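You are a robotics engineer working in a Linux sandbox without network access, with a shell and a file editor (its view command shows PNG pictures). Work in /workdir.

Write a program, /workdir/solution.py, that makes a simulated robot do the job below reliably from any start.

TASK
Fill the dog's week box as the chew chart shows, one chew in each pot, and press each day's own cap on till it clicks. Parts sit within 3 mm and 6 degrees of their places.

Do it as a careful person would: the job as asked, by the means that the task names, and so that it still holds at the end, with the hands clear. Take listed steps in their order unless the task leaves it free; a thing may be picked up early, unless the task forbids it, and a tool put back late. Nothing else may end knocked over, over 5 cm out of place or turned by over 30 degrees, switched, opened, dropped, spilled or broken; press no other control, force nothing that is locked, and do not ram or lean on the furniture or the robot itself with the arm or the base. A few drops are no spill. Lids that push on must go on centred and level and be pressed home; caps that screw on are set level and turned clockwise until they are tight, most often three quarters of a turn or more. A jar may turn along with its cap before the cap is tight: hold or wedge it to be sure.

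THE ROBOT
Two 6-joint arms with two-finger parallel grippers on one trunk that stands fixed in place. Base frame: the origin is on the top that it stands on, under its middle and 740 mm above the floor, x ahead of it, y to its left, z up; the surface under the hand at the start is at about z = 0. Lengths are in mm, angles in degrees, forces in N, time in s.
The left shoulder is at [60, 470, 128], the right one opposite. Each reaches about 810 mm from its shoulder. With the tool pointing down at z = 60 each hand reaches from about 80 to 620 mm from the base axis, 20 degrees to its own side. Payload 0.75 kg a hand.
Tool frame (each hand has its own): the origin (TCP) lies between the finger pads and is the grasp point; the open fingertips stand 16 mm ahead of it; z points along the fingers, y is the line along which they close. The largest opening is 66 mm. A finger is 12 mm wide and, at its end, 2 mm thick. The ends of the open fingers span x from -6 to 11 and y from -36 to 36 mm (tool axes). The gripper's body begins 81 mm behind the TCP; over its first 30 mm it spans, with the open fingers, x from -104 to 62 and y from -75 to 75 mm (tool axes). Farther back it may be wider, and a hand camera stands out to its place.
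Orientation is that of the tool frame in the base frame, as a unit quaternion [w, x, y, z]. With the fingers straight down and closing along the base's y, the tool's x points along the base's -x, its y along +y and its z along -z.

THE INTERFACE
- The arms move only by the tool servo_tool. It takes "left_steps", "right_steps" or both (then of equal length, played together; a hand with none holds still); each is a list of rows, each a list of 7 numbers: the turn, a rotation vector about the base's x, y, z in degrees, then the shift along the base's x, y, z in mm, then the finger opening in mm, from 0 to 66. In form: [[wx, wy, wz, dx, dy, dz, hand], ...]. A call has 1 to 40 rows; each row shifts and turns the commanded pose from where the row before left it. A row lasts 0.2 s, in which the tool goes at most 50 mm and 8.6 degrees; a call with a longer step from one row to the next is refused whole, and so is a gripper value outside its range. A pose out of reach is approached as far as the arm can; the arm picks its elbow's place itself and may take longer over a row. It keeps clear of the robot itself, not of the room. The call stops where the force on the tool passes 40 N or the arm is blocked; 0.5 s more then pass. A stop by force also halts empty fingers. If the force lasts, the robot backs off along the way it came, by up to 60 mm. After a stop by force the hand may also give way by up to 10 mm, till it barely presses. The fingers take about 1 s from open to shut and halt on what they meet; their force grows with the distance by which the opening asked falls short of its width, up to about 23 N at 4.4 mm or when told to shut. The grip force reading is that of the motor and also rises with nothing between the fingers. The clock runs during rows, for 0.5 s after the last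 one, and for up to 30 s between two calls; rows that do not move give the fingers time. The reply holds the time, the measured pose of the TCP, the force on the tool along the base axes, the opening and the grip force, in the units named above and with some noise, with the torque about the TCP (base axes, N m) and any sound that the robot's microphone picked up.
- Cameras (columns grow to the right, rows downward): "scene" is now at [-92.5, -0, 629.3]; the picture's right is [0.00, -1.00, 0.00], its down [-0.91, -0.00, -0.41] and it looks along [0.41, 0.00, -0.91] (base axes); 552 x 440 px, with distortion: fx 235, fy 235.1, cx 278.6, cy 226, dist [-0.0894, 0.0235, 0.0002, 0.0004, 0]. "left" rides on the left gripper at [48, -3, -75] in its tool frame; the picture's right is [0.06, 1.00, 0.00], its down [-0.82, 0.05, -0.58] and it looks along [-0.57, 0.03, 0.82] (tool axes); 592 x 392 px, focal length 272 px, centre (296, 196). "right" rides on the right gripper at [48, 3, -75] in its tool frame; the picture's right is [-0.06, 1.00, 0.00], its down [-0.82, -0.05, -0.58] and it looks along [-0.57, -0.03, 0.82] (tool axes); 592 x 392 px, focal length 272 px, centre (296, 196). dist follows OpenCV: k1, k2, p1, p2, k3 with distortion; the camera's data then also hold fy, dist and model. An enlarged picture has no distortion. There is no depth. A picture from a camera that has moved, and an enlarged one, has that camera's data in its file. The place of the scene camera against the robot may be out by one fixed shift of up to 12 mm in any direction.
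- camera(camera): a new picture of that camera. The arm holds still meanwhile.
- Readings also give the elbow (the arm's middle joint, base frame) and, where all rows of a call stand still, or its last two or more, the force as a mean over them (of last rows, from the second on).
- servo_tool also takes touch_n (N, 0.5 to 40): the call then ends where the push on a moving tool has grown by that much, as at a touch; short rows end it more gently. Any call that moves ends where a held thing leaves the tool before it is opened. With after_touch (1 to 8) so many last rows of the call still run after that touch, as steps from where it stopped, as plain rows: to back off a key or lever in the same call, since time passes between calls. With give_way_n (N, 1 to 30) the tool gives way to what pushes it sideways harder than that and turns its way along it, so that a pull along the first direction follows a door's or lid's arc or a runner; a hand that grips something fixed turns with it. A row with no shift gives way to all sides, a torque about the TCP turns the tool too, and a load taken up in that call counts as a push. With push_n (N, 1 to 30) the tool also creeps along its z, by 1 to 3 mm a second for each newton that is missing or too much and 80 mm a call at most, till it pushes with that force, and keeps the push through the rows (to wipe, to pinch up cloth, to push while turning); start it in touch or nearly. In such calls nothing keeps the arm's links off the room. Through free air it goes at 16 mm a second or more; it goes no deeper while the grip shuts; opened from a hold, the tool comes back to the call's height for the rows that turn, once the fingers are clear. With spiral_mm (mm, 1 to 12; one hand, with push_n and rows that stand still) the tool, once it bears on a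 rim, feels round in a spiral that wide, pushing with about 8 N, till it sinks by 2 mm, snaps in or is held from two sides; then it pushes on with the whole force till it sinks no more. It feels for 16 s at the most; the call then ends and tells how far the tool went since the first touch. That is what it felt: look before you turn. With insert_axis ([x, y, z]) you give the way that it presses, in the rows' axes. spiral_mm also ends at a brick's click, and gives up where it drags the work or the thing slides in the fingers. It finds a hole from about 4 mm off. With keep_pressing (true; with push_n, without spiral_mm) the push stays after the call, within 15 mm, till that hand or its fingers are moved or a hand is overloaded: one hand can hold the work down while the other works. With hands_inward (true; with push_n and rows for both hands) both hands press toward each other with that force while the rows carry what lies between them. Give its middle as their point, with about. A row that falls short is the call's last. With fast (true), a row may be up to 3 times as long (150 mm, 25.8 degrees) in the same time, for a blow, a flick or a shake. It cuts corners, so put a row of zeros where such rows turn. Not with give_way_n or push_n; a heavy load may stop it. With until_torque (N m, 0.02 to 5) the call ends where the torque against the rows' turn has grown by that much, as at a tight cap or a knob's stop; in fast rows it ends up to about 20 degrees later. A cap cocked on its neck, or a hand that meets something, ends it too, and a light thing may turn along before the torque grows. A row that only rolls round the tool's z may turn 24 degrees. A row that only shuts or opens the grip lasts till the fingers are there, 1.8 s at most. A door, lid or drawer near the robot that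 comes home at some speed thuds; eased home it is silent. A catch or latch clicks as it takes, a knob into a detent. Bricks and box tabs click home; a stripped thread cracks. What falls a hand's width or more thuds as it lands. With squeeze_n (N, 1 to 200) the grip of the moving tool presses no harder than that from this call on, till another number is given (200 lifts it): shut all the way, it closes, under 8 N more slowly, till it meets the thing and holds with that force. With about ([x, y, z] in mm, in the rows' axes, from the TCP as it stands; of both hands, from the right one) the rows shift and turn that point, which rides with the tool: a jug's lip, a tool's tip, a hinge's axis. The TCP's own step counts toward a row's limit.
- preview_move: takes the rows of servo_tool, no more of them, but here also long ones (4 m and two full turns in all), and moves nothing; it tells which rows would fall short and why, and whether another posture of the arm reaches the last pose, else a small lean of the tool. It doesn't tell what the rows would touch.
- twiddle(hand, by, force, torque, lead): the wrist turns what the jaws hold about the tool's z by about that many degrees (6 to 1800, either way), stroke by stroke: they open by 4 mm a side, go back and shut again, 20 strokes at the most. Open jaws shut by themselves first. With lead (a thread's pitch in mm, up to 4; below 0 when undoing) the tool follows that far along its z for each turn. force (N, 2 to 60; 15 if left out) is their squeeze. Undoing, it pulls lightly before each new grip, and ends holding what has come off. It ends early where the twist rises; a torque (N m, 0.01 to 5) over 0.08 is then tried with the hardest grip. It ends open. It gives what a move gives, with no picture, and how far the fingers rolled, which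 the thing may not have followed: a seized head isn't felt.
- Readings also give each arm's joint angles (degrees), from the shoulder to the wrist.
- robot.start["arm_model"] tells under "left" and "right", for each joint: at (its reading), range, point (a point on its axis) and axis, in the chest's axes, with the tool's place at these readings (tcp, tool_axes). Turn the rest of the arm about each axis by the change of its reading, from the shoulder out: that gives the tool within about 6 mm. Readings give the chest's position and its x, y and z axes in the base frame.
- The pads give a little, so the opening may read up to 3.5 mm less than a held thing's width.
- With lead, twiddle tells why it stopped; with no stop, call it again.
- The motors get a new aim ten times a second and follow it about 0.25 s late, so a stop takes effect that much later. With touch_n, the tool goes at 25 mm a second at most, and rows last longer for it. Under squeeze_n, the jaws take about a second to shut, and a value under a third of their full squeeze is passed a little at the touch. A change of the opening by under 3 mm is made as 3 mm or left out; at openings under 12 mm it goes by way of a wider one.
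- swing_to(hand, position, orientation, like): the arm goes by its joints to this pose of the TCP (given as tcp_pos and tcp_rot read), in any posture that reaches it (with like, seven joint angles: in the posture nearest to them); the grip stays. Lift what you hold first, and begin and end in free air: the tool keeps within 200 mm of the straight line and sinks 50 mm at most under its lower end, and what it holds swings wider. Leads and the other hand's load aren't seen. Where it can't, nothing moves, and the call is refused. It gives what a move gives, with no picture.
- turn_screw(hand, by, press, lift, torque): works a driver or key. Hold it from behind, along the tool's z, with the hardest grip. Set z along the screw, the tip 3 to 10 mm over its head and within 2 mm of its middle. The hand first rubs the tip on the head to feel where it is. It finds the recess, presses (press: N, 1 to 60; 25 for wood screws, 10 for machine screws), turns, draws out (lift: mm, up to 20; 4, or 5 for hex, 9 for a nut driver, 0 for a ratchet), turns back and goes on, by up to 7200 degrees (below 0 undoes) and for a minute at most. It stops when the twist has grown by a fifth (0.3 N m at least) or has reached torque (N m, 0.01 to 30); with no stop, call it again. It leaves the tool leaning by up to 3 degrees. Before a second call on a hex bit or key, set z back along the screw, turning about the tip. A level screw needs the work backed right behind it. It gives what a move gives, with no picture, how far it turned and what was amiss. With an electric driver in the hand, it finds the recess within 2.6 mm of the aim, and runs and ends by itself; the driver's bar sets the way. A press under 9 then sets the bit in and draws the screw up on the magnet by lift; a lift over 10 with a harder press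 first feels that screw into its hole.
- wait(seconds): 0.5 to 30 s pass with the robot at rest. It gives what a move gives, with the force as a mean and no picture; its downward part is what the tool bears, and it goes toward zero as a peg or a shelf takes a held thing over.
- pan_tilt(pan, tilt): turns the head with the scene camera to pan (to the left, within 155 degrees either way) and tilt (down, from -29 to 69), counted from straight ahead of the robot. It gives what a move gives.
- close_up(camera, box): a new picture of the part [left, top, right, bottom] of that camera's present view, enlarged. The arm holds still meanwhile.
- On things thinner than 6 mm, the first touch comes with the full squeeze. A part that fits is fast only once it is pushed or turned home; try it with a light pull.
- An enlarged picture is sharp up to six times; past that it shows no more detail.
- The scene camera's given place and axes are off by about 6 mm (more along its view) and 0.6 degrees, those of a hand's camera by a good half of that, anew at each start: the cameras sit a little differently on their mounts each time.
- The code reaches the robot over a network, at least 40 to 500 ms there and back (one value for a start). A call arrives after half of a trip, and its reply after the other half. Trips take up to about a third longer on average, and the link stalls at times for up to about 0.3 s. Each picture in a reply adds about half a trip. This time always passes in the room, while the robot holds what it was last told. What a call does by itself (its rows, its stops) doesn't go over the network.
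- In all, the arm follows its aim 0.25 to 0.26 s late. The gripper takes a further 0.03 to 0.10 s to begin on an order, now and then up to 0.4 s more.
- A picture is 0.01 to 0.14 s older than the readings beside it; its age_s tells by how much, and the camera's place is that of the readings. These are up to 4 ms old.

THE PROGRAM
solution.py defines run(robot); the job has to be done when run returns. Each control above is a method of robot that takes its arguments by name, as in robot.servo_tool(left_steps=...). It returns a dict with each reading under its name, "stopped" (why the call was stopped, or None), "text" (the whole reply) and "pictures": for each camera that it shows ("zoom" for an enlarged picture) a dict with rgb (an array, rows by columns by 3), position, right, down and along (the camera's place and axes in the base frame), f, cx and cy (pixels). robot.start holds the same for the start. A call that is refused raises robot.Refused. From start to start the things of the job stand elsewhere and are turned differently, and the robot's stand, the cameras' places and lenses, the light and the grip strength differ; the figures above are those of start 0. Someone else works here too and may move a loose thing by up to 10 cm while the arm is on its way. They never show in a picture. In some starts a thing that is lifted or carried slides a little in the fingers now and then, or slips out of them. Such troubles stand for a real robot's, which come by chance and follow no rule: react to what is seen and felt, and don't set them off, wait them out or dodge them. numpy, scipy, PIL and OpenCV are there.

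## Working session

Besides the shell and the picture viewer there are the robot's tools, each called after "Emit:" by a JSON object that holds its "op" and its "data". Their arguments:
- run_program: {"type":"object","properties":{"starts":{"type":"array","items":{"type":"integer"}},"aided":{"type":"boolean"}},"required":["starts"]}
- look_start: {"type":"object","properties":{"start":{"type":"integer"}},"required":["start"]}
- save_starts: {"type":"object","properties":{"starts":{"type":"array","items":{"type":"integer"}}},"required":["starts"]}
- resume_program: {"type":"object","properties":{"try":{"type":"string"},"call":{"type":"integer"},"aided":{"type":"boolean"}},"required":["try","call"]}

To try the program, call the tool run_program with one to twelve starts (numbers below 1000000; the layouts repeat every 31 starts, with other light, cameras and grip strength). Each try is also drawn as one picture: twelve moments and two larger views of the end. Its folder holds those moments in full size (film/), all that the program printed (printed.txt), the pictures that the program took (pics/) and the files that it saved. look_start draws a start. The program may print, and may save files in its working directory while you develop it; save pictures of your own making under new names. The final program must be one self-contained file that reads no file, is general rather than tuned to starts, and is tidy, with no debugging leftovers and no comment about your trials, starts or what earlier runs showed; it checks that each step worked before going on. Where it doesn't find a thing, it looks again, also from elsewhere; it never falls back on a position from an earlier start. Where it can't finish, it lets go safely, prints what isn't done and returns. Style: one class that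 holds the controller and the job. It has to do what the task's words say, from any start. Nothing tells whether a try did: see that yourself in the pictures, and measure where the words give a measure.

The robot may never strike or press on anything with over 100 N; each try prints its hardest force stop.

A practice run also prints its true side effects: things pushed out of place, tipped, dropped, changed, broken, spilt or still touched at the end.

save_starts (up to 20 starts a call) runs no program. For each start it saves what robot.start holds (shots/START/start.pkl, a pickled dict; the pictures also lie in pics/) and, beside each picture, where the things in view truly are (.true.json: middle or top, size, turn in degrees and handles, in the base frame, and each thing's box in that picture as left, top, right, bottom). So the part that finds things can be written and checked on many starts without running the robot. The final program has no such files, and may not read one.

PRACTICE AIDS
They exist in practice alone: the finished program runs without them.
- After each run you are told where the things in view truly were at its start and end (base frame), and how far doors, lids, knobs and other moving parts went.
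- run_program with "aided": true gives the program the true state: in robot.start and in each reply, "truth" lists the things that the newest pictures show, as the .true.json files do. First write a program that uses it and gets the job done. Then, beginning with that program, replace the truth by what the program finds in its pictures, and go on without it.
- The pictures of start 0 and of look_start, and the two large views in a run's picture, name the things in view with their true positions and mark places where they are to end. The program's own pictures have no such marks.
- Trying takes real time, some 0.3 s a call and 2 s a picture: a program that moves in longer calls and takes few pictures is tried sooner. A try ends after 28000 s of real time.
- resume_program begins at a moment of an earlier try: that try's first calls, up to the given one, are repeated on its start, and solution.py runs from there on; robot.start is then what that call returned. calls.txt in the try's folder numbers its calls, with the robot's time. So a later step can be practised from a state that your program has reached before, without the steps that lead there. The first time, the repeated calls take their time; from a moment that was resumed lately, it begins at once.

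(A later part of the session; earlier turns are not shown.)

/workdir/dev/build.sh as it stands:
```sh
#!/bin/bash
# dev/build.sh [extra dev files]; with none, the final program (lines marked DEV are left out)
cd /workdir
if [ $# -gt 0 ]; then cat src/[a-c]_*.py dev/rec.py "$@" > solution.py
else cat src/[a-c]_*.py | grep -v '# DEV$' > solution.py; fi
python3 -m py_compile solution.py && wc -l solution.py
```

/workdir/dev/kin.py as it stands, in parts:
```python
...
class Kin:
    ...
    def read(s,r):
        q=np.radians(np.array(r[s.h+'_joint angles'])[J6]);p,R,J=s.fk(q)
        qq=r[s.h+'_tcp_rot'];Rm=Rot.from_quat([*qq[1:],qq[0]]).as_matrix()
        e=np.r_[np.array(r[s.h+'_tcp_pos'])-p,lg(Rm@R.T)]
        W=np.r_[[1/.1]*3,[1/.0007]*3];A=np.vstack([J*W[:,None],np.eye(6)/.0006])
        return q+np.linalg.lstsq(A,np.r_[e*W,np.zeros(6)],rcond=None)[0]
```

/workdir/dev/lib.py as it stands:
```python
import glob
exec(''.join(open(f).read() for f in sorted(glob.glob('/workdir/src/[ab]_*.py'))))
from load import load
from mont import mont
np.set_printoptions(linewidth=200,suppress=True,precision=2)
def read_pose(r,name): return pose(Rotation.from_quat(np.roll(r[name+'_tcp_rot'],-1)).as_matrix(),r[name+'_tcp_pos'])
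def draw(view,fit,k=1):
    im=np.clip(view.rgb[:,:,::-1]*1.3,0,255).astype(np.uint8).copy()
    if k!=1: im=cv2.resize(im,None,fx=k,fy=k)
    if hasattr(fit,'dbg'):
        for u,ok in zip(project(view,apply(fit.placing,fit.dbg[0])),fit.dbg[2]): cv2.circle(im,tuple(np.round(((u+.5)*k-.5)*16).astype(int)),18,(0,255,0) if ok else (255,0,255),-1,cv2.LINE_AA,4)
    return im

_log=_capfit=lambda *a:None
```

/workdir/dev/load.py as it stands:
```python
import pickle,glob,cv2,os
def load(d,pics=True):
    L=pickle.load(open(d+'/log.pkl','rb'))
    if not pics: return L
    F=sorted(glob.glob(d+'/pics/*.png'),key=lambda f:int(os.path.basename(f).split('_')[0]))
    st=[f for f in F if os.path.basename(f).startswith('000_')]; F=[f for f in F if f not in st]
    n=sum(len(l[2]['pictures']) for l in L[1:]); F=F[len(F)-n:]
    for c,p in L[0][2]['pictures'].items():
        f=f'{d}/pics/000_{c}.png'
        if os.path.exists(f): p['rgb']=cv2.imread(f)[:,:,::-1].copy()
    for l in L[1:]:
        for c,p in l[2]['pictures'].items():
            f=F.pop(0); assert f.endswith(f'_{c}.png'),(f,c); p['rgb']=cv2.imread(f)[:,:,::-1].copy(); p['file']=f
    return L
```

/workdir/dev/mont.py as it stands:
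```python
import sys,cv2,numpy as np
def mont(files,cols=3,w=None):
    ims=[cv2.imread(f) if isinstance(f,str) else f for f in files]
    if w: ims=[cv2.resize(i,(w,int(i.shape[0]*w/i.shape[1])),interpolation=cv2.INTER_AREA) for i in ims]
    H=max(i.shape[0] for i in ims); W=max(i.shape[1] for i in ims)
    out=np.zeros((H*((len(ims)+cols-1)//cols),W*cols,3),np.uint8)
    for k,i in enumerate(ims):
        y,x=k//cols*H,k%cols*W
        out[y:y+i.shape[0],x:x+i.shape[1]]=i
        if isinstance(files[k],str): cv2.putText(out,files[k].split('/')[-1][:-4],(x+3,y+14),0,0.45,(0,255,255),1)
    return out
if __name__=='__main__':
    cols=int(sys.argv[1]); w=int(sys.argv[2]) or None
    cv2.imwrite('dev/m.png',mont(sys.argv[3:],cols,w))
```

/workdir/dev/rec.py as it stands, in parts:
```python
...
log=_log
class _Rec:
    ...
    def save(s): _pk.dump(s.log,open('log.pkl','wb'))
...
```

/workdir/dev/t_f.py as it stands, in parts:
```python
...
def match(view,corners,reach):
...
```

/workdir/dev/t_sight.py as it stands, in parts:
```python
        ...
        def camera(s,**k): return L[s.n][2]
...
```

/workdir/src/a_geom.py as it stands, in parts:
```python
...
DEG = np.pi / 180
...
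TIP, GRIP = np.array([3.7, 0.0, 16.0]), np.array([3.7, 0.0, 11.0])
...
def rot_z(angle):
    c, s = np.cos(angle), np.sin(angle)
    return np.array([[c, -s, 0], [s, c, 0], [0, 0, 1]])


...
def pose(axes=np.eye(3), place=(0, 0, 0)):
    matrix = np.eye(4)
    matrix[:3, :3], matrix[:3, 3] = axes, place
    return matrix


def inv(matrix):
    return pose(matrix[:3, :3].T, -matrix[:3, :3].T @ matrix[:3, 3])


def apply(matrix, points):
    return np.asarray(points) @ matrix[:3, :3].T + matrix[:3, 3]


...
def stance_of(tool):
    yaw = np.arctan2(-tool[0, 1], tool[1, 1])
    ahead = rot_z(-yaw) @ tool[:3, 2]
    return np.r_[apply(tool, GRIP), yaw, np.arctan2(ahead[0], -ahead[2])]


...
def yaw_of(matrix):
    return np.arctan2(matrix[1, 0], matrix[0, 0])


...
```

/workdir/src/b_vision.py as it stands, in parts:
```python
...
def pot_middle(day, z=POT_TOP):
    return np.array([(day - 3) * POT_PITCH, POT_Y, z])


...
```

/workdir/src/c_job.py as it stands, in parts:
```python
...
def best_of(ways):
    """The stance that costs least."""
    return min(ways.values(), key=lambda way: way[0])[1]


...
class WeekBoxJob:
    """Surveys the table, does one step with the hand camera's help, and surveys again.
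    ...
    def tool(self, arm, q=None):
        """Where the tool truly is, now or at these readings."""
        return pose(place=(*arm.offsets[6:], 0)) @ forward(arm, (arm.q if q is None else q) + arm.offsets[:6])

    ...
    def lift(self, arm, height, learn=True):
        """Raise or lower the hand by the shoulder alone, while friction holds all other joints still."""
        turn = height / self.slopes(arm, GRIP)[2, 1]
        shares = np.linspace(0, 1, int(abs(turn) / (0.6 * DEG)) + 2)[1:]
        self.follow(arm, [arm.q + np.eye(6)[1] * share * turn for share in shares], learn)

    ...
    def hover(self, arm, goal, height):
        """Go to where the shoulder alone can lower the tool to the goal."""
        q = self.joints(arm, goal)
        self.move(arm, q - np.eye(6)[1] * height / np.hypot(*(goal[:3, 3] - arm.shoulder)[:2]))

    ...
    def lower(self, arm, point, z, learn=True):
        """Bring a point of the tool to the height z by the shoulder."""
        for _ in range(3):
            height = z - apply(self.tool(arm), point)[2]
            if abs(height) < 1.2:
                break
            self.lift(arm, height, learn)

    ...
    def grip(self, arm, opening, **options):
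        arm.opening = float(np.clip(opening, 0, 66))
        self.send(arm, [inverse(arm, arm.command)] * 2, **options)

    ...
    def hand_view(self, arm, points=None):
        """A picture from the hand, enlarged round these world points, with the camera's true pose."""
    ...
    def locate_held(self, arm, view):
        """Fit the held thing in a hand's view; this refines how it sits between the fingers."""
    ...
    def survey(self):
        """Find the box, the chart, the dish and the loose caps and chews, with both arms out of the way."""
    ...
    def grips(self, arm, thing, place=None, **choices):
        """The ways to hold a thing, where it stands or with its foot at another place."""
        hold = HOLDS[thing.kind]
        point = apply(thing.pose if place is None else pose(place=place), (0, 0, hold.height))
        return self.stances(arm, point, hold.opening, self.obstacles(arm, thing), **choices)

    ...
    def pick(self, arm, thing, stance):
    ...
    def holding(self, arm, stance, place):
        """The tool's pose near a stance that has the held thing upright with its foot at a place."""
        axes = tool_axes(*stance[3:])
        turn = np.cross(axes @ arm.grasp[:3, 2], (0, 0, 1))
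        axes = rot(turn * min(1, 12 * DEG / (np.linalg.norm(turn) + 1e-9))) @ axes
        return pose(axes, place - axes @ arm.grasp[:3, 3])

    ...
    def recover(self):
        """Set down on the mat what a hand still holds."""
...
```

```bash
cd /workdir && cat > dev/rel.py <<'EOF'
# rel.py rundirs : for each chew release: lean, estimate at release and final offset, in the tool's level frame
import sys,re
from lib import *
rows=[]
for d in sys.argv[1:]:
    L=load(d,False)
    for line in open(d+'/dev.txt'):
        m=re.match(r'\[(\d+)\] at release \[(.*)\]',line)
        if not m: continue
        n=int(m[1]);est=np.array(m[2].split(),float)
        arm='left' if 'left_steps' in L[n][1] else 'right' if 'right_steps' in L[n][1] else None
        if arm is None: arm=L[n][1].get('camera')
        k=n
        while 'left_tcp_pos' not in L[k][2]: k-=1
        T0=read_pose(L[k][2],arm);w0=L[k][2][arm+'_gripper_width']
        yaw=np.arctan2(-T0[0,1],T0[1,1]);ahead=rot_z(-yaw)@T0[:3,2];lean=np.arctan2(ahead[0],-ahead[2])
        T1=read_pose(L[n+1][2],arm);w1=L[n+1][2][arm+'_gripper_width']
        def truth(j):
            T=L[j][2].get('truth',[]);b=[t for t in T if t['name']=='week box']
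            if not b: return None
            box=pose(rot_z(b[0]['yaw']*DEG),[*b[0]['centre'][:2],0])
            c=[t for t in T if t['name'].endswith('chew')]
            c=min(c,key=lambda t:np.hypot(*(np.array(t['centre'])-T0[:3,3])[:2])) if c else None
            if c is None: return None
            p=apply(inv(box),c['centre']);day=int(round(p[0]/46))+3
            return c,box,p-pot_middle(day,0),day
        j=n
        while L[j][0]!='camera': j-=1
        i=n+1
        while L[i][0]!='camera': i+=1
        a,b=truth(j),truth(i)
        if not a or not b: continue
        R=rot_z(-yaw)@b[1][:3,:3]
        rows.append((d[5:8]+d[14:],b[0]['name'][0],b[3],lean/DEG,a[0]['tilt'],*(R@est)[:2],est[2],*(R@a[2])[:2],*(R@b[2])[:2],w0,w1,*(rot_z(-yaw)@(T1-T0)[:3,3])))
rows.sort(key=lambda r:-np.hypot(*r[10:12]))
for r in rows[:22]: print('%s %s d%d lean %3.0f tilt %2d est %4.1f %4.1f z%4.1f | before %4.1f %4.1f | after %4.1f %4.1f | w %.1f %.1f | tcp %.1f %.1f %.1f'%r)
X=np.array([r[3:] for r in rows],float);K=np.array([r[1] for r in rows])
for k in 'fjs':
    x=X[K==k];print(k,len(x),'est',x[:,2:4].mean(0),x[:,2:4].std(0),'before',x[:,5:7].mean(0),x[:,5:7].std(0),'after',x[:,7:9].mean(0),x[:,7:9].std(0),'after-est',(x[:,7:9]-x[:,2:4]).mean(0),(x[:,7:9]-x[:,2:4]).std(0),'tilt',np.percentile(x[:,1],[50,90,100]))
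for lo,hi in((-40,-6),(-6,6),(6,16),(16,40)):
    x=X[(X[:,0]>lo)&(X[:,0]<=hi)]
    if len(x): print(lo,hi,len(x),'after-est',(x[:,7:9]-x[:,2:4]).mean(0),(x[:,7:9]-x[:,2:4]).std(0))
for lo,hi in((-1,1),(1,2),(2,3),(3,40)):
    x=X[(X[:,1]>lo)&(X[:,1]<=hi)]
    if len(x): print('tilt',lo,hi,len(x),'after-est',(x[:,7:9]-x[:,2:4]).mean(0),(x[:,7:9]-x[:,2:4]).std(0))
EOF
python3 dev/rel.py runs/017* runs/018*
```

```text
01738 f d0 lean   3 tilt  2 est -2.8 -0.1 z26.9 | before -0.9  1.7 | after -5.3  4.0 | w 15.0 19.8 | tcp -0.1 0.4 0.3
01839 j d6 lean   2 tilt  1 est -0.4  0.0 z28.0 | before  2.8 -1.4 | after -0.0 -5.9 | w 17.3 22.1 | tcp 0.0 0.0 0.0
01861 j d6 lean   1 tilt  1 est -0.9  1.2 z30.7 | before -0.5 -0.8 | after -1.3  5.5 | w 17.2 22.3 | tcp -0.0 0.1 0.1
01742 j d6 lean  -2 tilt  1 est -1.6  0.4 z26.9 | before  2.2 -1.8 | after -4.0 -3.5 | w 17.0 22.8 | tcp 0.6 0.3 0.0
01734 s d5 lean   1 tilt  1 est -1.4  0.5 z28.6 | before  0.7  0.8 | after -3.1 -3.9 | w 16.1 23.9 | tcp -0.1 -1.2 0.3
01868 s d5 lean  11 tilt  1 est  0.0 -0.8 z32.9 | before -0.5  1.1 | after -1.2 -4.3 | w 16.0 21.0 | tcp 0.6 0.1 -0.1
01738 j d3 lean   9 tilt  1 est -0.9  0.9 z29.0 | before -1.5 -1.5 | after -2.0  3.9 | w 17.0 23.7 | tcp 0.4 -0.8 0.3
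01750 j d6 lean  -0 tilt  2 est -2.9  0.3 z26.8 | before -0.2 -1.4 | after -3.5  2.5 | w 17.3 23.0 | tcp 0.3 0.3 0.2
01733 f d0 lean  -1 tilt  1 est -2.0 -0.1 z29.0 | before -0.8  1.2 | after -4.3  0.2 | w 15.1 23.1 | tcp 0.2 -1.2 0.3
01746 f d0 lean  20 tilt  3 est -1.5  2.0 z25.9 | before -1.1  0.9 | after -3.5  2.4 | w 15.1 23.0 | tcp -0.1 -0.8 0.7
01743 f d0 lean   3 tilt  3 est -1.6  0.2 z28.9 | before -0.2 -0.0 | after -3.1  2.7 | w 15.1 23.2 | tcp -0.7 -0.0 0.1
01859 s d5 lean   1 tilt  1 est -1.8  1.1 z29.9 | before -1.0 -0.7 | after -3.0  2.7 | w 16.3 21.3 | tcp 0.1 0.1 0.2
01856 f d0 lean  -1 tilt  2 est -1.5  0.1 z30.8 | before -1.4  0.6 | after -4.1 -0.4 | w 15.2 20.1 | tcp -0.0 -0.1 0.0
01868 j d1 lean   1 tilt  1 est -0.6  2.1 z29.3 | before  0.3  2.9 | after -1.4  3.8 | w 17.2 22.3 | tcp 0.4 0.0 -0.2
01744 f d0 lean   0 tilt  2 est -1.3  0.9 z27.5 | before -1.0  0.8 | after -3.8  1.2 | w 15.1 23.2 | tcp 0.1 -0.1 0.2
01734 j d6 lean  12 tilt  1 est -0.9  2.4 z28.6 | before  1.2 -0.4 | after -2.6  3.0 | w 17.3 25.3 | tcp 0.4 0.0 1.7
01743 s d5 lean  21 tilt  4 est -1.9 -1.3 z28.8 | before  0.0 -1.3 | after -3.5 -1.8 | w 16.1 23.8 | tcp -0.3 1.3 0.9
01861 s d5 lean  20 tilt  2 est -2.4 -0.3 z29.7 | before -0.8 -0.8 | after -3.9 -0.1 | w 16.1 20.9 | tcp -0.8 0.1 -1.3
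01869 s d5 lean  -1 tilt  2 est -0.8  1.5 z30.1 | before -0.6 -0.3 | after -0.5  3.8 | w 16.2 21.3 | tcp 1.0 0.1 0.1
01839 j d1 lean   0 tilt  3 est  1.3 -0.0 z31.3 | before  0.9  0.4 | after  1.4  3.5 | w 17.5 22.5 | tcp -0.1 0.0 0.0
01856 s d5 lean  19 tilt  2 est -2.2  0.4 z26.6 | before -0.6 -0.3 | after -3.0 -2.1 | w 16.0 20.9 | tcp -0.0 -0.1 0.1
01743 s d2 lean   2 tilt  1 est -1.5  1.2 z29.1 | before -0.7  1.4 | after -2.6  2.5 | w 16.1 24.1 | tcp -0.1 0.1 0.0
f 24 est [-0.59  0.16] [1.18 0.75] before [0.01 1.1 ] [0.99 1.03] after [-2.09  0.36] [1.64 1.4 ] after-est [-1.5  0.2] [0.9  1.18] tilt [2. 3. 3.]
j 96 est [-0.47  0.49] [0.97 0.9 ] before [0.53 0.2 ] [0.95 1.3 ] after [-1.03  0.24] [1.28 1.67] after-est [-0.56 -0.25] [0.84 1.54] tilt [2. 2. 4.]
s 48 est [-0.6   0.21] [1.02 0.71] before [0.46 0.17] [0.93 1.13] after [-1.12 -0.12] [1.34 1.64] after-est [-0.52 -0.34] [0.77 1.36] tilt [2. 3. 4.]
-6 6 117 after-est [-0.67 -0.3 ] [0.95 1.51]
6 16 28 after-est [-0.54  0.21] [0.67 1.29]
16 40 23 after-est [-0.93 -0.27] [0.8  1.22]
tilt -1 1 54 after-est [-0.76 -0.43] [0.83 1.8 ]
tilt 1 2 87 after-est [-0.56 -0.15] [0.9  1.21]
tilt 2 3 24 after-est [-0.87  0.03] [0.96 1.38]
tilt 3 40 3 after-est [-1.24  0.02] [0.52 0.81]
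```

```bash
cd /workdir && cat > dev/exp_rel.py <<'EOF'

def run(robot):
    robot=_Rec(robot);job=WeekBoxJob(robot);arm=job.arms[0];rng=np.random.default_rng(1)
    def truth(place):
        robot.camera(camera='left');c=[t for t in robot.now if t['name'].endswith('chew')]
        return min(c,key=lambda t:np.hypot(*(np.array(t['centre'])[:2]-place[:2])))
    try:
        job.survey()
        for kind in ('joint','skin','flea','joint'):
            for i in range(15):
                try:
                    if i==0 or fresh:
                        job.recover();job.survey()
                        thing=[t for t in job.loose if t.colour==kind][0];home=thing.pose[:3,3].copy()
                    fresh=False
                    job.pick(arm,thing,best_of(job.grips(arm,thing)))
                    st=stance_of(job.tool(arm));job.locate_held(arm,job.hand_view(arm))
                    job.hover(arm,job.holding(arm,st,np.r_[home[:2],20]),12)
                    job.lower(arm,TIP,28.5,learn=False)
                    m=i%5;foot=apply(job.tool(arm),arm.grasp[:3,3]);a=truth(foot);w=arm.width
                    if m==0: job.grip(arm,w+5,squeeze_n=200)
                    if m==1: job.grip(arm,w+5)
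                    if m==2: job.grip(arm,w+3)
                    if m==3: job.grip(arm,0,squeeze_n=1);w2=arm.width;job.grip(arm,w+4)
                    if m==4: job.grip(arm,w+16,squeeze_n=200)
                    w1=arm.width;b=truth(foot);arm.held=None
                    d=rot_z(-st[3])@(np.array(b['centre'])-a['centre'])
                    log('REL',m,kind,*d,a['tilt'],b['tilt'],w,w1,b['yaw']-a['yaw'])
                    job.lift(arm,26);job.grip(arm,36,squeeze_n=200)
                    thing.pose=pose(rot_z(yaw_of(thing.pose)),np.r_[foot[:2],4])
                except RuntimeError as e: log('TROUBLE',e);fresh=True
    except Exception: log('CRASH',_tb.format_exc());print(_tb.format_exc()[-600:])
    finally: robot.save()
EOF
dev/build.sh dev/exp_rel.py
```

```text
1651 solution.py
```

Emit:
{"op": "run_program", "data": {"starts": [31,39,68,84], "aided": true}}

```text
start 31: the program ran to its end; ended at 1898 s after 1101 calls; force stops 0; side effects: none; picture: runs/019_start31/film.png
truly, at the start (base frame, mm): week box middle [163.0, -16.0, 18.0], turned -87.0 degrees; flea chew middle [300.0, 313.0, 12.0], turned -120.0 degrees; joint chew middle [318.0, 270.0, 12.0], turned -95.0 degrees; skin chew middle [326.0, 361.0, 12.0], turned -70.0 degrees; joint chew middle [345.0, 319.0, 12.0], turned -45.0 degrees; joint chew middle [340.0, 233.0, 12.0], turned -20.0 degrees; skin chew middle [271.0, 266.0, 12.0], turned 5.0 degrees; joint chew middle [390.0, 319.0, 12.0], turned 30.0 degrees; sunday cap middle [477.0, -459.0, 8.0], turned -14.0 degrees; monday cap middle [301.0, -234.0, 8.0], turned 150.0 degrees; tuesday cap middle [378.0, -472.0, 8.0], turned 163.0 degrees; wednesday cap middle [426.0, -227.0, 8.0], turned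 -75.0 degrees; thursday cap middle [271.0, -73.0, 8.0], turned 32.0 degrees; friday cap middle [154.0, -282.0, 8.0], turned -75.0 degrees; saturday cap middle [341.0, -341.0, 8.0], turned -69.0 degrees; chew dish middle [331.0, 295.0, 6.0], turned -120.0 degrees
truly, at the end (base frame, mm): week box middle [163.0, -16.0, 18.0], turned -87.0 degrees; flea chew middle [313.0, 314.0, 12.0], turned -120.0 degrees; joint chew middle [332.0, 265.0, 12.0], turned -97.0 degrees; skin chew middle [326.0, 361.0, 12.0], turned -70.0 degrees; joint chew middle [348.0, 319.0, 12.0], turned -52.0 degrees; joint chew middle [340.0, 233.0, 12.0], turned -20.0 degrees; skin chew middle [277.0, 265.0, 12.0], turned -3.0 degrees; joint chew middle [390.0, 319.0, 12.0], turned 30.0 degrees; sunday cap middle [477.0, -459.0, 8.0], turned -14.0 degrees; monday cap middle [301.0, -234.0, 8.0], turned 150.0 degrees; tuesday cap middle [378.0, -472.0, 8.0], turned 163.0 degrees; wednesday cap middle [426.0, -227.0, 8.0], turned -75.0 degrees; thursday cap middle [271.0, -73.0, 8.0], turned 32.0 degrees; friday cap middle [154.0, -282.0, 8.0], turned -75.0 degrees; saturday cap middle [341.0, -341.0, 8.0], turned -69.0 degrees; chew dish middle [331.0, 295.0, 6.0], turned -120.0 degrees

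start 39: the program ran to its end; ended at 2067 s after 1110 calls; force stops 0; side effects: none; picture: runs/019_start39/film.png
truly, at the start (base frame, mm): week box middle [284.0, -73.0, 18.0], turned -95.0 degrees; flea chew middle [227.0, 224.0, 12.0], turned -72.0 degrees; joint chew middle [271.0, 209.0, 12.0], turned -47.0 degrees; skin chew middle [208.0, 275.0, 12.0], turned -22.0 degrees; joint chew middle [252.0, 262.0, 12.0], turned 3.0 degrees; joint chew middle [313.0, 200.0, 12.0], turned 28.0 degrees; skin chew middle [243.0, 171.0, 12.0], turned 53.0 degrees; joint chew middle [282.0, 295.0, 12.0], turned 78.0 degrees; sunday cap middle [159.0, 56.0, 8.0], turned 94.0 degrees; monday cap middle [405.0, -116.0, 8.0], turned 171.0 degrees; tuesday cap middle [269.0, -340.0, 8.0], turned 49.0 degrees; wednesday cap middle [407.0, -248.0, 8.0], turned 89.0 degrees; thursday cap middle [111.0, -251.0, 8.0], turned 114.0 degrees; friday cap middle [479.0, -396.0, 8.0], turned -113.0 degrees; saturday cap middle [161.0, -90.0, 8.0], turned -134.0 degrees; chew dish middle [261.0, 235.0, 6.0], turned -72.0 degrees
truly, at the end (base frame, mm): week box middle [284.0, -73.0, 18.0], turned -95.0 degrees; flea chew middle [233.0, 223.0, 12.0], turned -69.0 degrees; joint chew middle [271.0, 209.0, 12.0], turned -47.0 degrees; skin chew middle [228.0, 281.0, 12.0], turned -25.0 degrees; joint chew middle [264.0, 263.0, 12.0], turned 12.0 degrees; joint chew middle [313.0, 200.0, 12.0], turned 28.0 degrees; skin chew middle [243.0, 171.0, 12.0], turned 53.0 degrees; joint chew middle [288.0, 303.0, 12.0], turned 83.0 degrees; sunday cap middle [159.0, 56.0, 8.0], turned 94.0 degrees; monday cap middle [405.0, -116.0, 8.0], turned 171.0 degrees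; tuesday cap middle [269.0, -340.0, 8.0], turned 49.0 degrees; wednesday cap middle [407.0, -248.0, 8.0], turned 89.0 degrees; thursday cap middle [111.0, -251.0, 8.0], turned 114.0 degrees; friday cap middle [479.0, -396.0, 8.0], turned -113.0 degrees; saturday cap middle [161.0, -90.0, 8.0], turned -134.0 degrees; chew dish middle [261.0, 235.0, 6.0], turned -72.0 degrees

start 68: the program ran to its end; ended at 1924 s after 1092 calls; force stops 0; side effects: none; picture: runs/019_start68/film.png
truly, at the start (base frame, mm): week box middle [273.0, 35.0, 18.0], turned -90.0 degrees; flea chew middle [237.0, 364.0, 12.0], turned -87.0 degrees; joint chew middle [275.0, 338.0, 12.0], turned -62.0 degrees; skin chew middle [232.0, 419.0, 12.0], turned -37.0 degrees; joint chew middle [271.0, 394.0, 12.0], turned -12.0 degrees; joint chew middle [313.0, 318.0, 12.0], turned 13.0 degrees; skin chew middle [237.0, 309.0, 12.0], turned 38.0 degrees; joint chew middle [309.0, 418.0, 12.0], turned 63.0 degrees; sunday cap middle [381.0, -234.0, 8.0], turned 7.0 degrees; monday cap middle [94.0, -20.0, 8.0], turned -112.0 degrees; tuesday cap middle [387.0, -331.0, 8.0], turned -13.0 degrees; wednesday cap middle [222.0, -205.0, 8.0], turned -154.0 degrees; thursday cap middle [161.0, 114.0, 8.0], turned 157.0 degrees; friday cap middle [376.0, 40.0, 8.0], turned 3.0 degrees; saturday cap middle [137.0, -217.0, 8.0], turned -29.0 degrees; chew dish middle [272.0, 366.0, 6.0], turned -87.0 degrees
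truly, at the end (base frame, mm): week box middle [273.0, 35.0, 18.0], turned -90.0 degrees; flea chew middle [262.0, 366.0, 12.0], turned -108.0 degrees; joint chew middle [275.0, 338.0, 12.0], turned -62.0 degrees; skin chew middle [246.0, 426.0, 12.0], turned -49.0 degrees; joint chew middle [272.0, 397.0, 12.0], turned -12.0 degrees; joint chew middle [300.0, 289.0, 12.0], turned 11.0 degrees; skin chew middle [237.0, 309.0, 12.0], turned 38.0 degrees; joint chew middle [309.0, 418.0, 12.0], turned 63.0 degrees; sunday cap middle [381.0, -234.0, 8.0], turned 7.0 degrees; monday cap middle [94.0, -20.0, 8.0], turned -112.0 degrees; tuesday cap middle [387.0, -331.0, 8.0], turned -13.0 degrees; wednesday cap middle [222.0, -205.0, 8.0], turned -154.0 degrees; thursday cap middle [161.0, 114.0, 8.0], turned 157.0 degrees; friday cap middle [376.0, 40.0, 8.0], turned 3.0 degrees; saturday cap middle [137.0, -217.0, 8.0], turned -29.0 degrees; chew dish middle [273.0, 366.0, 6.0], turned -87.0 degrees

start 84: the program ran to its end; ended at 2222 s after 1166 calls; force stops 0; side effects: none; picture: runs/019_start84/film.png
truly, at the start (base frame, mm): week box middle [300.0, 67.0, 18.0], turned -83.0 degrees; flea chew middle [224.0, 372.0, 12.0], turned -93.0 degrees; joint chew middle [259.0, 342.0, 12.0], turned -68.0 degrees; skin chew middle [225.0, 427.0, 12.0], turned -43.0 degrees; joint chew middle [261.0, 398.0, 12.0], turned -18.0 degrees; joint chew middle [294.0, 318.0, 12.0], turned 7.0 degrees; skin chew middle [218.0, 317.0, 12.0], turned 32.0 degrees; joint chew middle [301.0, 418.0, 12.0], turned 57.0 degrees; sunday cap middle [349.0, -215.0, 8.0], turned 81.0 degrees; monday cap middle [283.0, -324.0, 8.0], turned 5.0 degrees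; tuesday cap middle [193.0, -424.0, 8.0], turned 160.0 degrees; wednesday cap middle [158.0, -225.0, 8.0], turned -38.0 degrees; thursday cap middle [266.0, -173.0, 8.0], turned -9.0 degrees; friday cap middle [77.0, -43.0, 8.0], turned 4.0 degrees; saturday cap middle [172.0, 1.0, 8.0], turned -157.0 degrees; chew dish middle [259.0, 370.0, 6.0], turned -93.0 degrees
truly, at the end (base frame, mm): week box middle [300.0, 67.0, 18.0], turned -83.0 degrees; flea chew middle [240.0, 376.0, 12.0], turned -97.0 degrees; joint chew middle [259.0, 342.0, 12.0], turned -68.0 degrees; skin chew middle [225.0, 427.0, 12.0], turned -43.0 degrees; joint chew middle [295.0, 354.0, 12.0], turned -21.0 degrees; joint chew middle [318.0, 323.0, 12.0], turned 13.0 degrees; skin chew middle [231.0, 315.0, 12.0], turned 20.0 degrees; joint chew middle [301.0, 417.0, 12.0], turned 57.0 degrees; sunday cap middle [349.0, -215.0, 8.0], turned 81.0 degrees; monday cap middle [283.0, -324.0, 8.0], turned 5.0 degrees; tuesday cap middle [193.0, -424.0, 8.0], turned 160.0 degrees; wednesday cap middle [158.0, -225.0, 8.0], turned -38.0 degrees; thursday cap middle [266.0, -173.0, 8.0], turned -9.0 degrees; friday cap middle [77.0, -43.0, 8.0], turned 4.0 degrees; saturday cap middle [172.0, 1.0, 8.0], turned -157.0 degrees; chew dish middle [259.0, 370.0, 6.0], turned -93.0 degrees
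```

```bash
cd /workdir && cat > dev/rel2.py <<'EOF'
import sys,re,glob,numpy as np
np.set_printoptions(precision=2,suppress=True,linewidth=200)
R=[];tr=0
for d in sys.argv[1:]:
    for l in open(d+'/dev.txt'):
        tr+='TROUBLE' in l
        if ' REL ' in l:
            p=l.split()[2:];R.append((int(p[0]),p[1][0],*map(float,p[2:])))
print('troubles',tr)
for m in sorted({r[0] for r in R}):
    X=np.array([r[2:] for r in R if r[0]==m]);ok=X[:,4]<20
    print(m,len(X),'toppled',(~ok).sum(),'mean',X[ok,:3].mean(0),'sd',X[ok,:2].std(0),'|y| pct',np.percentile(np.abs(X[ok,1]),[50,75,90,100]),'gap',np.percentile(X[:,6]-X[:,5],[0,50,100]),'tilt',X[:,3].mean().round(1))
for k in 'fjs':
    print(k,[np.array([r[3] for r in R if r[0]==m and r[1]==k]).std().round(2) for m in sorted({r[0] for r in R})])
EOF
python3 dev/rel2.py runs/019*; grep -h TROUBLE runs/019*/dev.txt | cut -d' ' -f2- | sort | uniq -c
```

```text
troubles 3
0 46 toppled 1 mean [ -0.62  -0.69 -12.98] sd [4.5  7.96] |y| pct [ 0.78  1.37  2.08 53.06] gap [4.8 5.  5.1] tilt 0.4
1 47 toppled 0 mean [ -0.05   0.68 -12.94] sd [0.58 1.59] |y| pct [0.   1.62 3.02 6.  ] gap [4.8 5.  5.2] tilt 0.2
2 48 toppled 0 mean [ -1.27  -0.59 -12.5 ] sd [6.98 7.45] |y| pct [ 0.    1.08  1.94 51.14] gap [1.6 3.  3.8] tilt 0.9
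3 48 toppled 0 mean [ -0.69  -0.64 -12.85] sd [4.15 7.66] |y| pct [ 0.48  1.4   2.38 52.42] gap [3.9 4.  4.4] tilt 0.3
4 48 toppled 0 mean [ -0.63  -0.65 -13.17] sd [4.2  7.74] |y| pct [ 0.    0.98  2.11 53.33] gap [15.8 16.  16.2] tilt 0.3
f [np.float64(1.34), np.float64(2.53), np.float64(1.53), np.float64(1.92), np.float64(0.91)]
j [np.float64(10.92), np.float64(1.02), np.float64(10.32), np.float64(10.65), np.float64(10.8)]
s [np.float64(0.96), np.float64(1.12), np.float64(0.78), np.float64(0.75), np.float64(0.72)]
      1 TROUBLE the flea chew is not where it was
      2 TROUBLE the joint chew is not where it was
```

```bash
cd /workdir && python3 - <<'EOF'
import glob,numpy as np
np.set_printoptions(precision=2,suppress=True,linewidth=200)
R=[]
for d in sorted(glob.glob('runs/019*')):
    for l in open(d+'/dev.txt'):
        if ' REL ' in l:
            p=l.split()[2:];R.append((int(p[0]),p[1][0],d[-2:],l.split()[0],*map(float,p[2:])))
for r in R:
    if np.hypot(*r[4:6])>2.9 or r[8]>10 or r[6]>-9: print(r)
R=[r for r in R if np.hypot(*r[4:6])<20]
print(np.percentile([r[6] for r in R],[0,5,25,50,75,95,100]))
for m in range(5):
    X=np.array([r[4:] for r in R if r[0]==m]);print(m,len(X),X[:,:2].mean(0),X[:,:2].std(0))
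for s in ('31','39','68','84'):
    X=np.array([r[4:] for r in R if r[2]==s]);print(s,len(X),X[:,:3].mean(0),X[:,:2].std(0))
for lo,hi in ((-30,-15.5),(-15.5,-13.5),(-13.5,-11.5),(-11.5,0)):
    X=np.array([r[4:] for r in R if lo<r[6]<=hi]);print(lo,hi,len(X),X[:,:2].std(0))
EOF
```

```text
(0, 'j', '31', '[35]', 0.0, 0.0, 0.0, 0.0, 0.0, 17.1, 22.1, 0.0)
(1, 'j', '31', '[51]', 0.0, 0.0, 0.0, 0.0, 0.0, 17.1, 22.1, 0.0)
(2, 'j', '31', '[67]', 0.0, 0.0, 0.0, 0.0, 0.0, 17.1, 20.2, 0.0)
(3, 'j', '31', '[85]', 0.0, 0.0, 0.0, 0.0, 0.0, 17.1, 21.1, 0.0)
(4, 'j', '31', '[101]', 0.0, 0.0, 0.0, 0.0, 0.0, 17.0, 33.0, 0.0)
(0, 'j', '31', '[117]', 0.0, 0.0, 0.0, 0.0, 0.0, 17.1, 22.1, 0.0)
(1, 'j', '31', '[133]', 0.0, 0.0, 0.0, 0.0, 0.0, 17.1, 22.1, 0.0)
(2, 'j', '31', '[149]', 0.0, 0.0, 0.0, 0.0, 0.0, 17.3, 21.1, 0.0)
(3, 'j', '31', '[168]', 0.0, 0.0, 0.0, 0.0, 0.0, 17.0, 21.3, 0.0)
(4, 'j', '31', '[185]', 0.0, 0.0, 0.0, 0.0, 0.0, 17.3, 33.3, 0.0)
(0, 'j', '31', '[201]', 0.0, 0.0, 0.0, 0.0, 0.0, 17.3, 22.2, 0.0)
(1, 'j', '31', '[217]', 0.0, 0.0, 0.0, 0.0, 0.0, 17.3, 22.2, 0.0)
(2, 'j', '31', '[233]', 0.0, 0.0, 0.0, 0.0, 0.0, 17.3, 20.5, 0.0)
(3, 'j', '31', '[250]', 0.0, 0.0, 0.0, 0.0, 0.0, 17.4, 21.4, 0.0)
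(4, 'j', '31', '[266]', 0.0, 0.0, 0.0, 0.0, 0.0, 17.3, 33.3, 0.0)
(0, 's', '31', '[294]', 0.0, 0.0, 0.0, 0.0, 0.0, 16.0, 21.0, 0.0)
(1, 's', '31', '[312]', 0.0, 0.0, 0.0, 0.0, 0.0, 16.2, 21.1, 0.0)
(2, 's', '31', '[330]', 0.0, 0.0, 0.0, 0.0, 0.0, 16.3, 19.4, 0.0)
(3, 's', '31', '[350]', 0.0, 0.0, 0.0, 0.0, 0.0, 16.0, 20.3, 0.0)
(4, 's', '31', '[368]', 0.0, 0.0, 0.0, 0.0, 0.0, 16.0, 32.0, 0.0)
(0, 's', '31', '[386]', 0.0, 0.0, 0.0, 0.0, 0.0, 16.2, 21.1, 0.0)
(1, 's', '31', '[404]', 0.0, 0.0, 0.0, 0.0, 0.0, 16.0, 21.0, 0.0)
(2, 's', '31', '[422]', 0.0, 0.0, 0.0, 0.0, 0.0, 16.2, 18.2, 0.0)
(3, 's', '31', '[441]', 0.0, 0.0, 0.0, 0.0, 0.0, 16.0, 20.3, 0.0)
(4, 's', '31', '[462]', 0.0, 0.0, 0.0, 0.0, 0.0, 16.0, 32.0, 0.0)
(0, 's', '31', '[480]', 0.0, 0.0, 0.0, 0.0, 0.0, 16.2, 21.1, 0.0)
(1, 's', '31', '[499]', 0.0, 0.0, 0.0, 0.0, 0.0, 16.2, 21.1, 0.0)
(2, 's', '31', '[517]', 0.0, 0.0, 0.0, 0.0, 0.0, 15.8, 18.9, 0.0)
(3, 's', '31', '[537]', 0.0, 0.0, 0.0, 0.0, 0.0, 16.2, 20.3, 0.0)
(2, 'f', '31', '[619]', -38.52, 3.01, 0.0, 0.0, 0.0, 15.4, 18.2, -68.0)
(1, 'f', '31', '[695]', 1.89, -4.63, -16.0, 1.0, 0.0, 15.0, 20.2, -2.0)
(1, 'j', '68', '[126]', 0.62, 3.1, -16.0, 0.0, 0.0, 17.2, 22.3, 0.0)
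(1, 's', '68', '[397]', -0.65, 3.55, -15.0, 1.0, 0.0, 16.4, 21.2, -3.0)
(1, 'f', '68', '[588]', -1.09, 2.97, -15.0, 0.0, 0.0, 15.1, 20.2, -6.0)
(0, 'f', '68', '[663]', 1.05, 2.98, -15.0, 0.0, 0.0, 15.3, 20.4, 2.0)
(1, 'f', '68', '[683]', -1.82, 4.08, -16.0, 0.0, 0.0, 15.3, 20.4, -6.0)
(2, 'f', '68', '[703]', 0.33, 4.46, -15.0, 0.0, 0.0, 15.1, 18.3, -1.0)
(3, 'f', '68', '[724]', -0.68, 4.95, -15.0, 0.0, 0.0, 15.1, 19.1, -10.0)
(1, 'f', '68', '[781]', 0.99, 6.0, -16.0, 0.0, 0.0, 15.1, 20.2, 8.0)
(3, 'f', '68', '[820]', 0.34, 3.14, -16.0, 0.0, 0.0, 15.3, 19.3, 3.0)
(2, 'j', '68', '[894]', -29.83, -51.14, -16.0, 0.0, 0.0, 17.0, 20.2, 29.0)
(3, 'j', '68', '[911]', -29.01, -52.42, -17.0, 0.0, 0.0, 17.2, 21.4, 33.0)
(4, 'j', '68', '[928]', -29.36, -53.33, -17.0, 2.0, 0.0, 17.2, 33.2, 30.0)
(0, 'j', '68', '[944]', -30.35, -53.06, -17.0, 0.0, 0.0, 17.0, 22.1, 29.0)
(1, 'j', '68', '[960]', 0.0, 0.0, 0.0, 0.0, 0.0, 17.2, 22.3, 0.0)
(2, 'j', '68', '[976]', 0.0, 0.0, 0.0, 0.0, 0.0, 17.2, 20.4, 0.0)
(3, 'j', '68', '[993]', 0.0, 0.0, 0.0, 0.0, 0.0, 17.2, 21.4, 0.0)
(4, 'j', '68', '[1009]', 0.0, 0.0, 0.0, 0.0, 0.0, 17.2, 33.4, 0.0)
(0, 'j', '68', '[1025]', 0.0, 0.0, 0.0, 0.0, 0.0, 17.2, 22.3, 0.0)
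(1, 'j', '68', '[1041]', 0.0, 0.0, 0.0, 0.0, 0.0, 17.6, 22.7, 0.0)
(2, 'j', '68', '[1057]', 0.0, 0.0, 0.0, 0.0, 0.0, 17.4, 20.6, 0.0)
(3, 'j', '68', '[1074]', 0.0, 0.0, 0.0, 0.0, 0.0, 17.4, 21.4, 0.0)
(4, 'j', '68', '[1090]', 0.0, 0.0, 0.0, 0.0, 0.0, 17.4, 33.6, 0.0)
(0, 'j', '84', '[1100]', -1.42, -1.41, -12.0, 0.0, 28.0, 16.9, 21.8, 2.0)
(2, 'j', '84', '[1131]', 6.0, 1.0, -18.0, 26.0, 0.0, 17.3, 20.3, -2.0)
[-18. -16. -16. -15. -15.   0.   0.]
0 45 [0.03 0.45] [0.49 1.04]
1 47 [-0.05  0.68] [0.58 1.59]
2 46 [0.16 0.43] [0.95 1.  ]
3 47 [-0.09  0.46] [0.43 1.3 ]
4 47 [-0.02  0.47] [0.33 0.93]
31 59 [ 0.1  -0.13 -8.03] [0.36 0.89]
39 59 [ -0.07   0.67 -15.24] [0.47 0.96]
68 55 [ -0.06   1.3  -12.95] [0.55 1.55]
84 59 [  0.04   0.2  -15.27] [0.87 0.79]
-30 -15.5 89 [0.79 1.41]
-15.5 -13.5 101 [0.48 1.16]
-13.5 -11.5 4 [0.83 0.7 ]
-11.5 0 38 [0. 0.]
```

```bash
cd /workdir && python3 - <<'EOF'
s=open('dev/exp_rel.py').read()
s=s.replace("('joint','skin','flea','joint')","('flea','joint','flea','skin')").replace("range(15)","range(16)").replace("m=i%5","m=i%4")
a=s.index("                    if m==0:");b=s.index("                    w1=arm.width")
s=s[:a]+"""                    job.grip(arm,w+(5,10,18,40)[m],squeeze_n=200)
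"""+s[b:]
s=s.replace("job.lower(arm,TIP,28.5,learn=False)","job.lower(arm,TIP,29.5,learn=False)")
s=s.replace("log('REL',m,kind,*d,a['tilt'],b['tilt'],w,w1,b['yaw']-a['yaw'])","log('REL',m,kind,*d,a['tilt'],b['tilt'],w,w1,b['yaw']-a['yaw'],*(rot_z(-st[3])@job.tool(arm)[:3,2]/DEG)[:2],*(arm.grasp[:3,3]))")
s=s.replace("job.hover(arm,job.holding(arm,st,np.r_[home[:2],20]),12)","job.hover(arm,job.holding(arm,st,np.r_[home[:2],21]),12)")
open('dev/exp_rel.py','w').write(s)
EOF
dev/build.sh dev/exp_rel.py
```

```text
1647 solution.py
```

Emit:
{"op": "run_program", "data": {"starts": [61,39,68,59,56], "aided": true}}

```text
start 61: the program ran to its end; ended at 2333 s after 1230 calls; force stops 0; side effects: none; picture: runs/020_start61/film.png
truly, at the start (base frame, mm): week box middle [340.0, 26.0, 18.0], turned -87.0 degrees; flea chew middle [217.0, 361.0, 12.0], turned -88.0 degrees; joint chew middle [254.0, 334.0, 12.0], turned -63.0 degrees; skin chew middle [213.0, 416.0, 12.0], turned -38.0 degrees; joint chew middle [252.0, 390.0, 12.0], turned -13.0 degrees; joint chew middle [292.0, 313.0, 12.0], turned 12.0 degrees; skin chew middle [216.0, 306.0, 12.0], turned 37.0 degrees; joint chew middle [290.0, 413.0, 12.0], turned 62.0 degrees; sunday cap middle [444.0, 57.0, 8.0], turned 124.0 degrees; monday cap middle [549.0, -288.0, 8.0], turned -63.0 degrees; tuesday cap middle [32.0, -191.0, 8.0], turned 129.0 degrees; wednesday cap middle [280.0, -468.0, 8.0], turned -94.0 degrees; thursday cap middle [212.0, -39.0, 8.0], turned 59.0 degrees; friday cap middle [355.0, -218.0, 8.0], turned -148.0 degrees; saturday cap middle [158.0, -286.0, 8.0], turned -155.0 degrees; chew dish middle [253.0, 362.0, 6.0], turned -88.0 degrees
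truly, at the end (base frame, mm): week box middle [340.0, 26.0, 18.0], turned -87.0 degrees; joint chew middle [260.0, 330.0, 12.0], turned -69.0 degrees; skin chew middle [213.0, 416.0, 12.0], turned -38.0 degrees; joint chew middle [297.0, 346.0, 12.0], turned -14.0 degrees; joint chew middle [292.0, 313.0, 12.0], turned 12.0 degrees; skin chew middle [233.0, 289.0, 12.0], turned 34.0 degrees; sunday cap middle [444.0, 57.0, 8.0], turned 124.0 degrees; monday cap middle [549.0, -288.0, 8.0], turned -63.0 degrees; tuesday cap middle [32.0, -191.0, 8.0], turned 129.0 degrees; wednesday cap middle [280.0, -468.0, 8.0], turned -94.0 degrees; thursday cap middle [212.0, -39.0, 8.0], turned 59.0 degrees; friday cap middle [355.0, -218.0, 8.0], turned -148.0 degrees; saturday cap middle [158.0, -286.0, 8.0], turned -155.0 degrees; chew dish middle [252.0, 362.0, 6.0], turned -88.0 degrees; chew chart middle [601.0, 117.0, 133.0], turned -94.0 degrees

start 39: the program ran to its end; ended at 2294 s after 1223 calls; force stops 0; side effects: none; picture: runs/020_start39/film.png
truly, at the start (base frame, mm): week box middle [284.0, -73.0, 18.0], turned -95.0 degrees; flea chew middle [227.0, 224.0, 12.0], turned -72.0 degrees; joint chew middle [271.0, 209.0, 12.0], turned -47.0 degrees; skin chew middle [208.0, 275.0, 12.0], turned -22.0 degrees; joint chew middle [252.0, 262.0, 12.0], turned 3.0 degrees; joint chew middle [313.0, 200.0, 12.0], turned 28.0 degrees; skin chew middle [243.0, 171.0, 12.0], turned 53.0 degrees; joint chew middle [282.0, 295.0, 12.0], turned 78.0 degrees; sunday cap middle [159.0, 56.0, 8.0], turned 94.0 degrees; monday cap middle [405.0, -116.0, 8.0], turned 171.0 degrees; tuesday cap middle [269.0, -340.0, 8.0], turned 49.0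 degrees; wednesday cap middle [407.0, -248.0, 8.0], turned 89.0 degrees; thursday cap middle [111.0, -251.0, 8.0], turned 114.0 degrees; friday cap middle [479.0, -396.0, 8.0], turned -113.0 degrees; saturday cap middle [161.0, -90.0, 8.0], turned -134.0 degrees; chew dish middle [261.0, 235.0, 6.0], turned -72.0 degrees
truly, at the end (base frame, mm): week box middle [284.0, -73.0, 18.0], turned -95.0 degrees; flea chew middle [259.0, 227.0, 12.0], turned -69.0 degrees; joint chew middle [276.0, 199.0, 12.0], turned -48.0 degrees; skin chew middle [208.0, 274.0, 12.0], turned -22.0 degrees; joint chew middle [253.0, 261.0, 12.0], turned 3.0 degrees; joint chew middle [314.0, 199.0, 12.0], turned 28.0 degrees; skin chew middle [262.0, 166.0, 12.0], turned 48.0 degrees; joint chew middle [299.0, 300.0, 12.0], turned 84.0 degrees; sunday cap middle [159.0, 56.0, 8.0], turned 94.0 degrees; monday cap middle [405.0, -116.0, 8.0], turned 171.0 degrees; tuesday cap middle [269.0, -340.0, 8.0], turned 49.0 degrees; wednesday cap middle [407.0, -248.0, 8.0], turned 89.0 degrees; thursday cap middle [111.0, -251.0, 8.0], turned 114.0 degrees; friday cap middle [479.0, -396.0, 8.0], turned -113.0 degrees; saturday cap middle [161.0, -90.0, 8.0], turned -134.0 degrees; chew dish middle [262.0, 234.0, 6.0], turned -72.0 degrees

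start 68: the program ran to its end; ended at 2213 s after 1223 calls; force stops 0; side effects: none; picture: runs/020_start68/film.png
truly, at the start (base frame, mm): week box middle [273.0, 35.0, 18.0], turned -90.0 degrees; flea chew middle [237.0, 364.0, 12.0], turned -87.0 degrees; joint chew middle [275.0, 338.0, 12.0], turned -62.0 degrees; skin chew middle [232.0, 419.0, 12.0], turned -37.0 degrees; joint chew middle [271.0, 394.0, 12.0], turned -12.0 degrees; joint chew middle [313.0, 318.0, 12.0], turned 13.0 degrees; skin chew middle [237.0, 309.0, 12.0], turned 38.0 degrees; joint chew middle [309.0, 418.0, 12.0], turned 63.0 degrees; sunday cap middle [381.0, -234.0, 8.0], turned 7.0 degrees; monday cap middle [94.0, -20.0, 8.0], turned -112.0 degrees; tuesday cap middle [387.0, -331.0, 8.0], turned -13.0 degrees; wednesday cap middle [222.0, -205.0, 8.0], turned -154.0 degrees; thursday cap middle [161.0, 114.0, 8.0], turned 157.0 degrees; friday cap middle [376.0, 40.0, 8.0], turned 3.0 degrees; saturday cap middle [137.0, -217.0, 8.0], turned -29.0 degrees; chew dish middle [272.0, 366.0, 6.0], turned -87.0 degrees
truly, at the end (base frame, mm): week box middle [273.0, 35.0, 18.0], turned -90.0 degrees; flea chew middle [262.0, 354.0, 12.0], turned -98.0 degrees; joint chew middle [277.0, 340.0, 13.0], turned -147.0 degrees; skin chew middle [233.0, 419.0, 12.0], turned -37.0 degrees; joint chew middle [272.0, 394.0, 12.0], turned -12.0 degrees; joint chew middle [319.0, 311.0, 12.0], turned 6.0 degrees; skin chew middle [264.0, 299.0, 12.0], turned 41.0 degrees; joint chew middle [310.0, 418.0, 12.0], turned 63.0 degrees; sunday cap middle [381.0, -234.0, 8.0], turned 7.0 degrees; monday cap middle [94.0, -20.0, 8.0], turned -112.0 degrees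; tuesday cap middle [387.0, -331.0, 8.0], turned -13.0 degrees; wednesday cap middle [222.0, -205.0, 8.0], turned -154.0 degrees; thursday cap middle [161.0, 114.0, 8.0], turned 157.0 degrees; friday cap middle [376.0, 40.0, 8.0], turned 3.0 degrees; saturday cap middle [137.0, -217.0, 8.0], turned -29.0 degrees; chew dish middle [273.0, 366.0, 6.0], turned -87.0 degrees

start 59: the program ran to its end; ended at 2273 s after 1207 calls; force stops 0; side effects: none; picture: runs/020_start59/film.png
truly, at the start (base frame, mm): week box middle [330.0, -23.0, 18.0], turned -89.0 degrees; flea chew middle [185.0, 303.0, 12.0], turned -116.0 degrees; joint chew middle [205.0, 261.0, 12.0], turned -91.0 degrees; skin chew middle [207.0, 353.0, 12.0], turned -66.0 degrees; joint chew middle [229.0, 312.0, 12.0], turned -41.0 degrees; joint chew middle [228.0, 225.0, 12.0], turned -16.0 degrees; skin chew middle [158.0, 255.0, 12.0], turned 9.0 degrees; joint chew middle [274.0, 314.0, 12.0], turned 34.0 degrees; sunday cap middle [204.0, 53.0, 8.0], turned 102.0 degrees; monday cap middle [430.0, -451.0, 8.0], turned 161.0 degrees; tuesday cap middle [330.0, -295.0, 8.0], turned 161.0 degrees; wednesday cap middle [75.0, -298.0, 8.0], turned 110.0 degrees; thursday cap middle [232.0, -215.0, 8.0], turned 9.0 degrees; friday cap middle [457.0, -210.0, 8.0], turned 63.0 degrees; saturday cap middle [59.0, -159.0, 8.0], turned -133.0 degrees; chew chart middle [613.0, 17.0, 133.0], turned -90.0 degrees
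truly, at the end (base frame, mm): week box middle [330.0, -23.0, 18.0], turned -89.0 degrees; flea chew middle [182.0, 276.0, 12.0], turned -110.0 degrees; joint chew middle [205.0, 261.0, 12.0], turned -91.0 degrees; skin chew middle [207.0, 353.0, 12.0], turned -66.0 degrees; joint chew middle [228.0, 225.0, 12.0], turned -16.0 degrees; skin chew middle [153.0, 230.0, 12.0], turned 15.0 degrees; sunday cap middle [204.0, 53.0, 8.0], turned 102.0 degrees; monday cap middle [430.0, -451.0, 8.0], turned 161.0 degrees; tuesday cap middle [330.0, -295.0, 8.0], turned 161.0 degrees; wednesday cap middle [75.0, -298.0, 8.0], turned 110.0 degrees; thursday cap middle [232.0, -215.0, 8.0], turned 9.0 degrees; friday cap middle [457.0, -210.0, 8.0], turned 63.0 degrees; saturday cap middle [59.0, -159.0, 8.0], turned -133.0 degrees; chew dish middle [217.0, 287.0, 6.0], turned -116.0 degrees

start 56: the program ran to its end; ended at 2328 s after 1187 calls; force stops 0; side effects: none; picture: runs/020_start56/film.png
truly, at the start (base frame, mm): week box middle [336.0, -32.0, 18.0], turned -91.0 degrees; flea chew middle [154.0, 171.0, 12.0], turned -93.0 degrees; joint chew middle [189.0, 140.0, 12.0], turned -68.0 degrees; skin chew middle [155.0, 226.0, 12.0], turned -43.0 degrees; joint chew middle [191.0, 196.0, 12.0], turned -18.0 degrees; joint chew middle [225.0, 116.0, 12.0], turned 7.0 degrees; skin chew middle [149.0, 116.0, 12.0], turned 32.0 degrees; joint chew middle [232.0, 216.0, 12.0], turned 57.0 degrees; sunday cap middle [259.0, -504.0, 8.0], turned -134.0 degrees; monday cap middle [236.0, -272.0, 8.0], turned 170.0 degrees; tuesday cap middle [181.0, -33.0, 8.0], turned -149.0 degrees; wednesday cap middle [377.0, -396.0, 8.0], turned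 126.0 degrees; thursday cap middle [243.0, -138.0, 8.0], turned -108.0 degrees; friday cap middle [372.0, -276.0, 8.0], turned 32.0 degrees; saturday cap middle [80.0, -89.0, 8.0], turned -39.0 degrees; chew chart middle [559.0, 45.0, 133.0], turned -107.0 degrees
truly, at the end (base frame, mm): week box middle [336.0, -32.0, 18.0], turned -91.0 degrees; flea chew middle [186.0, 163.0, 12.0], turned -102.0 degrees; joint chew middle [189.0, 140.0, 12.0], turned -68.0 degrees; skin chew middle [176.0, 214.0, 12.0], turned -61.0 degrees; joint chew middle [206.0, 193.0, 12.0], turned -22.0 degrees; joint chew middle [234.0, 145.0, 12.0], turned 8.0 degrees; skin chew middle [149.0, 116.0, 12.0], turned 32.0 degrees; joint chew middle [232.0, 216.0, 12.0], turned 57.0 degrees; sunday cap middle [259.0, -504.0, 8.0], turned -134.0 degrees; monday cap middle [236.0, -272.0, 8.0], turned 170.0 degrees; tuesday cap middle [181.0, -33.0, 8.0], turned -149.0 degrees; wednesday cap middle [377.0, -396.0, 8.0], turned 126.0 degrees; thursday cap middle [243.0, -138.0, 8.0], turned -108.0 degrees; friday cap middle [372.0, -276.0, 8.0], turned 32.0 degrees; saturday cap middle [80.0, -89.0, 8.0], turned -39.0 degrees; chew dish middle [190.0, 168.0, 6.0], turned -93.0 degrees
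```

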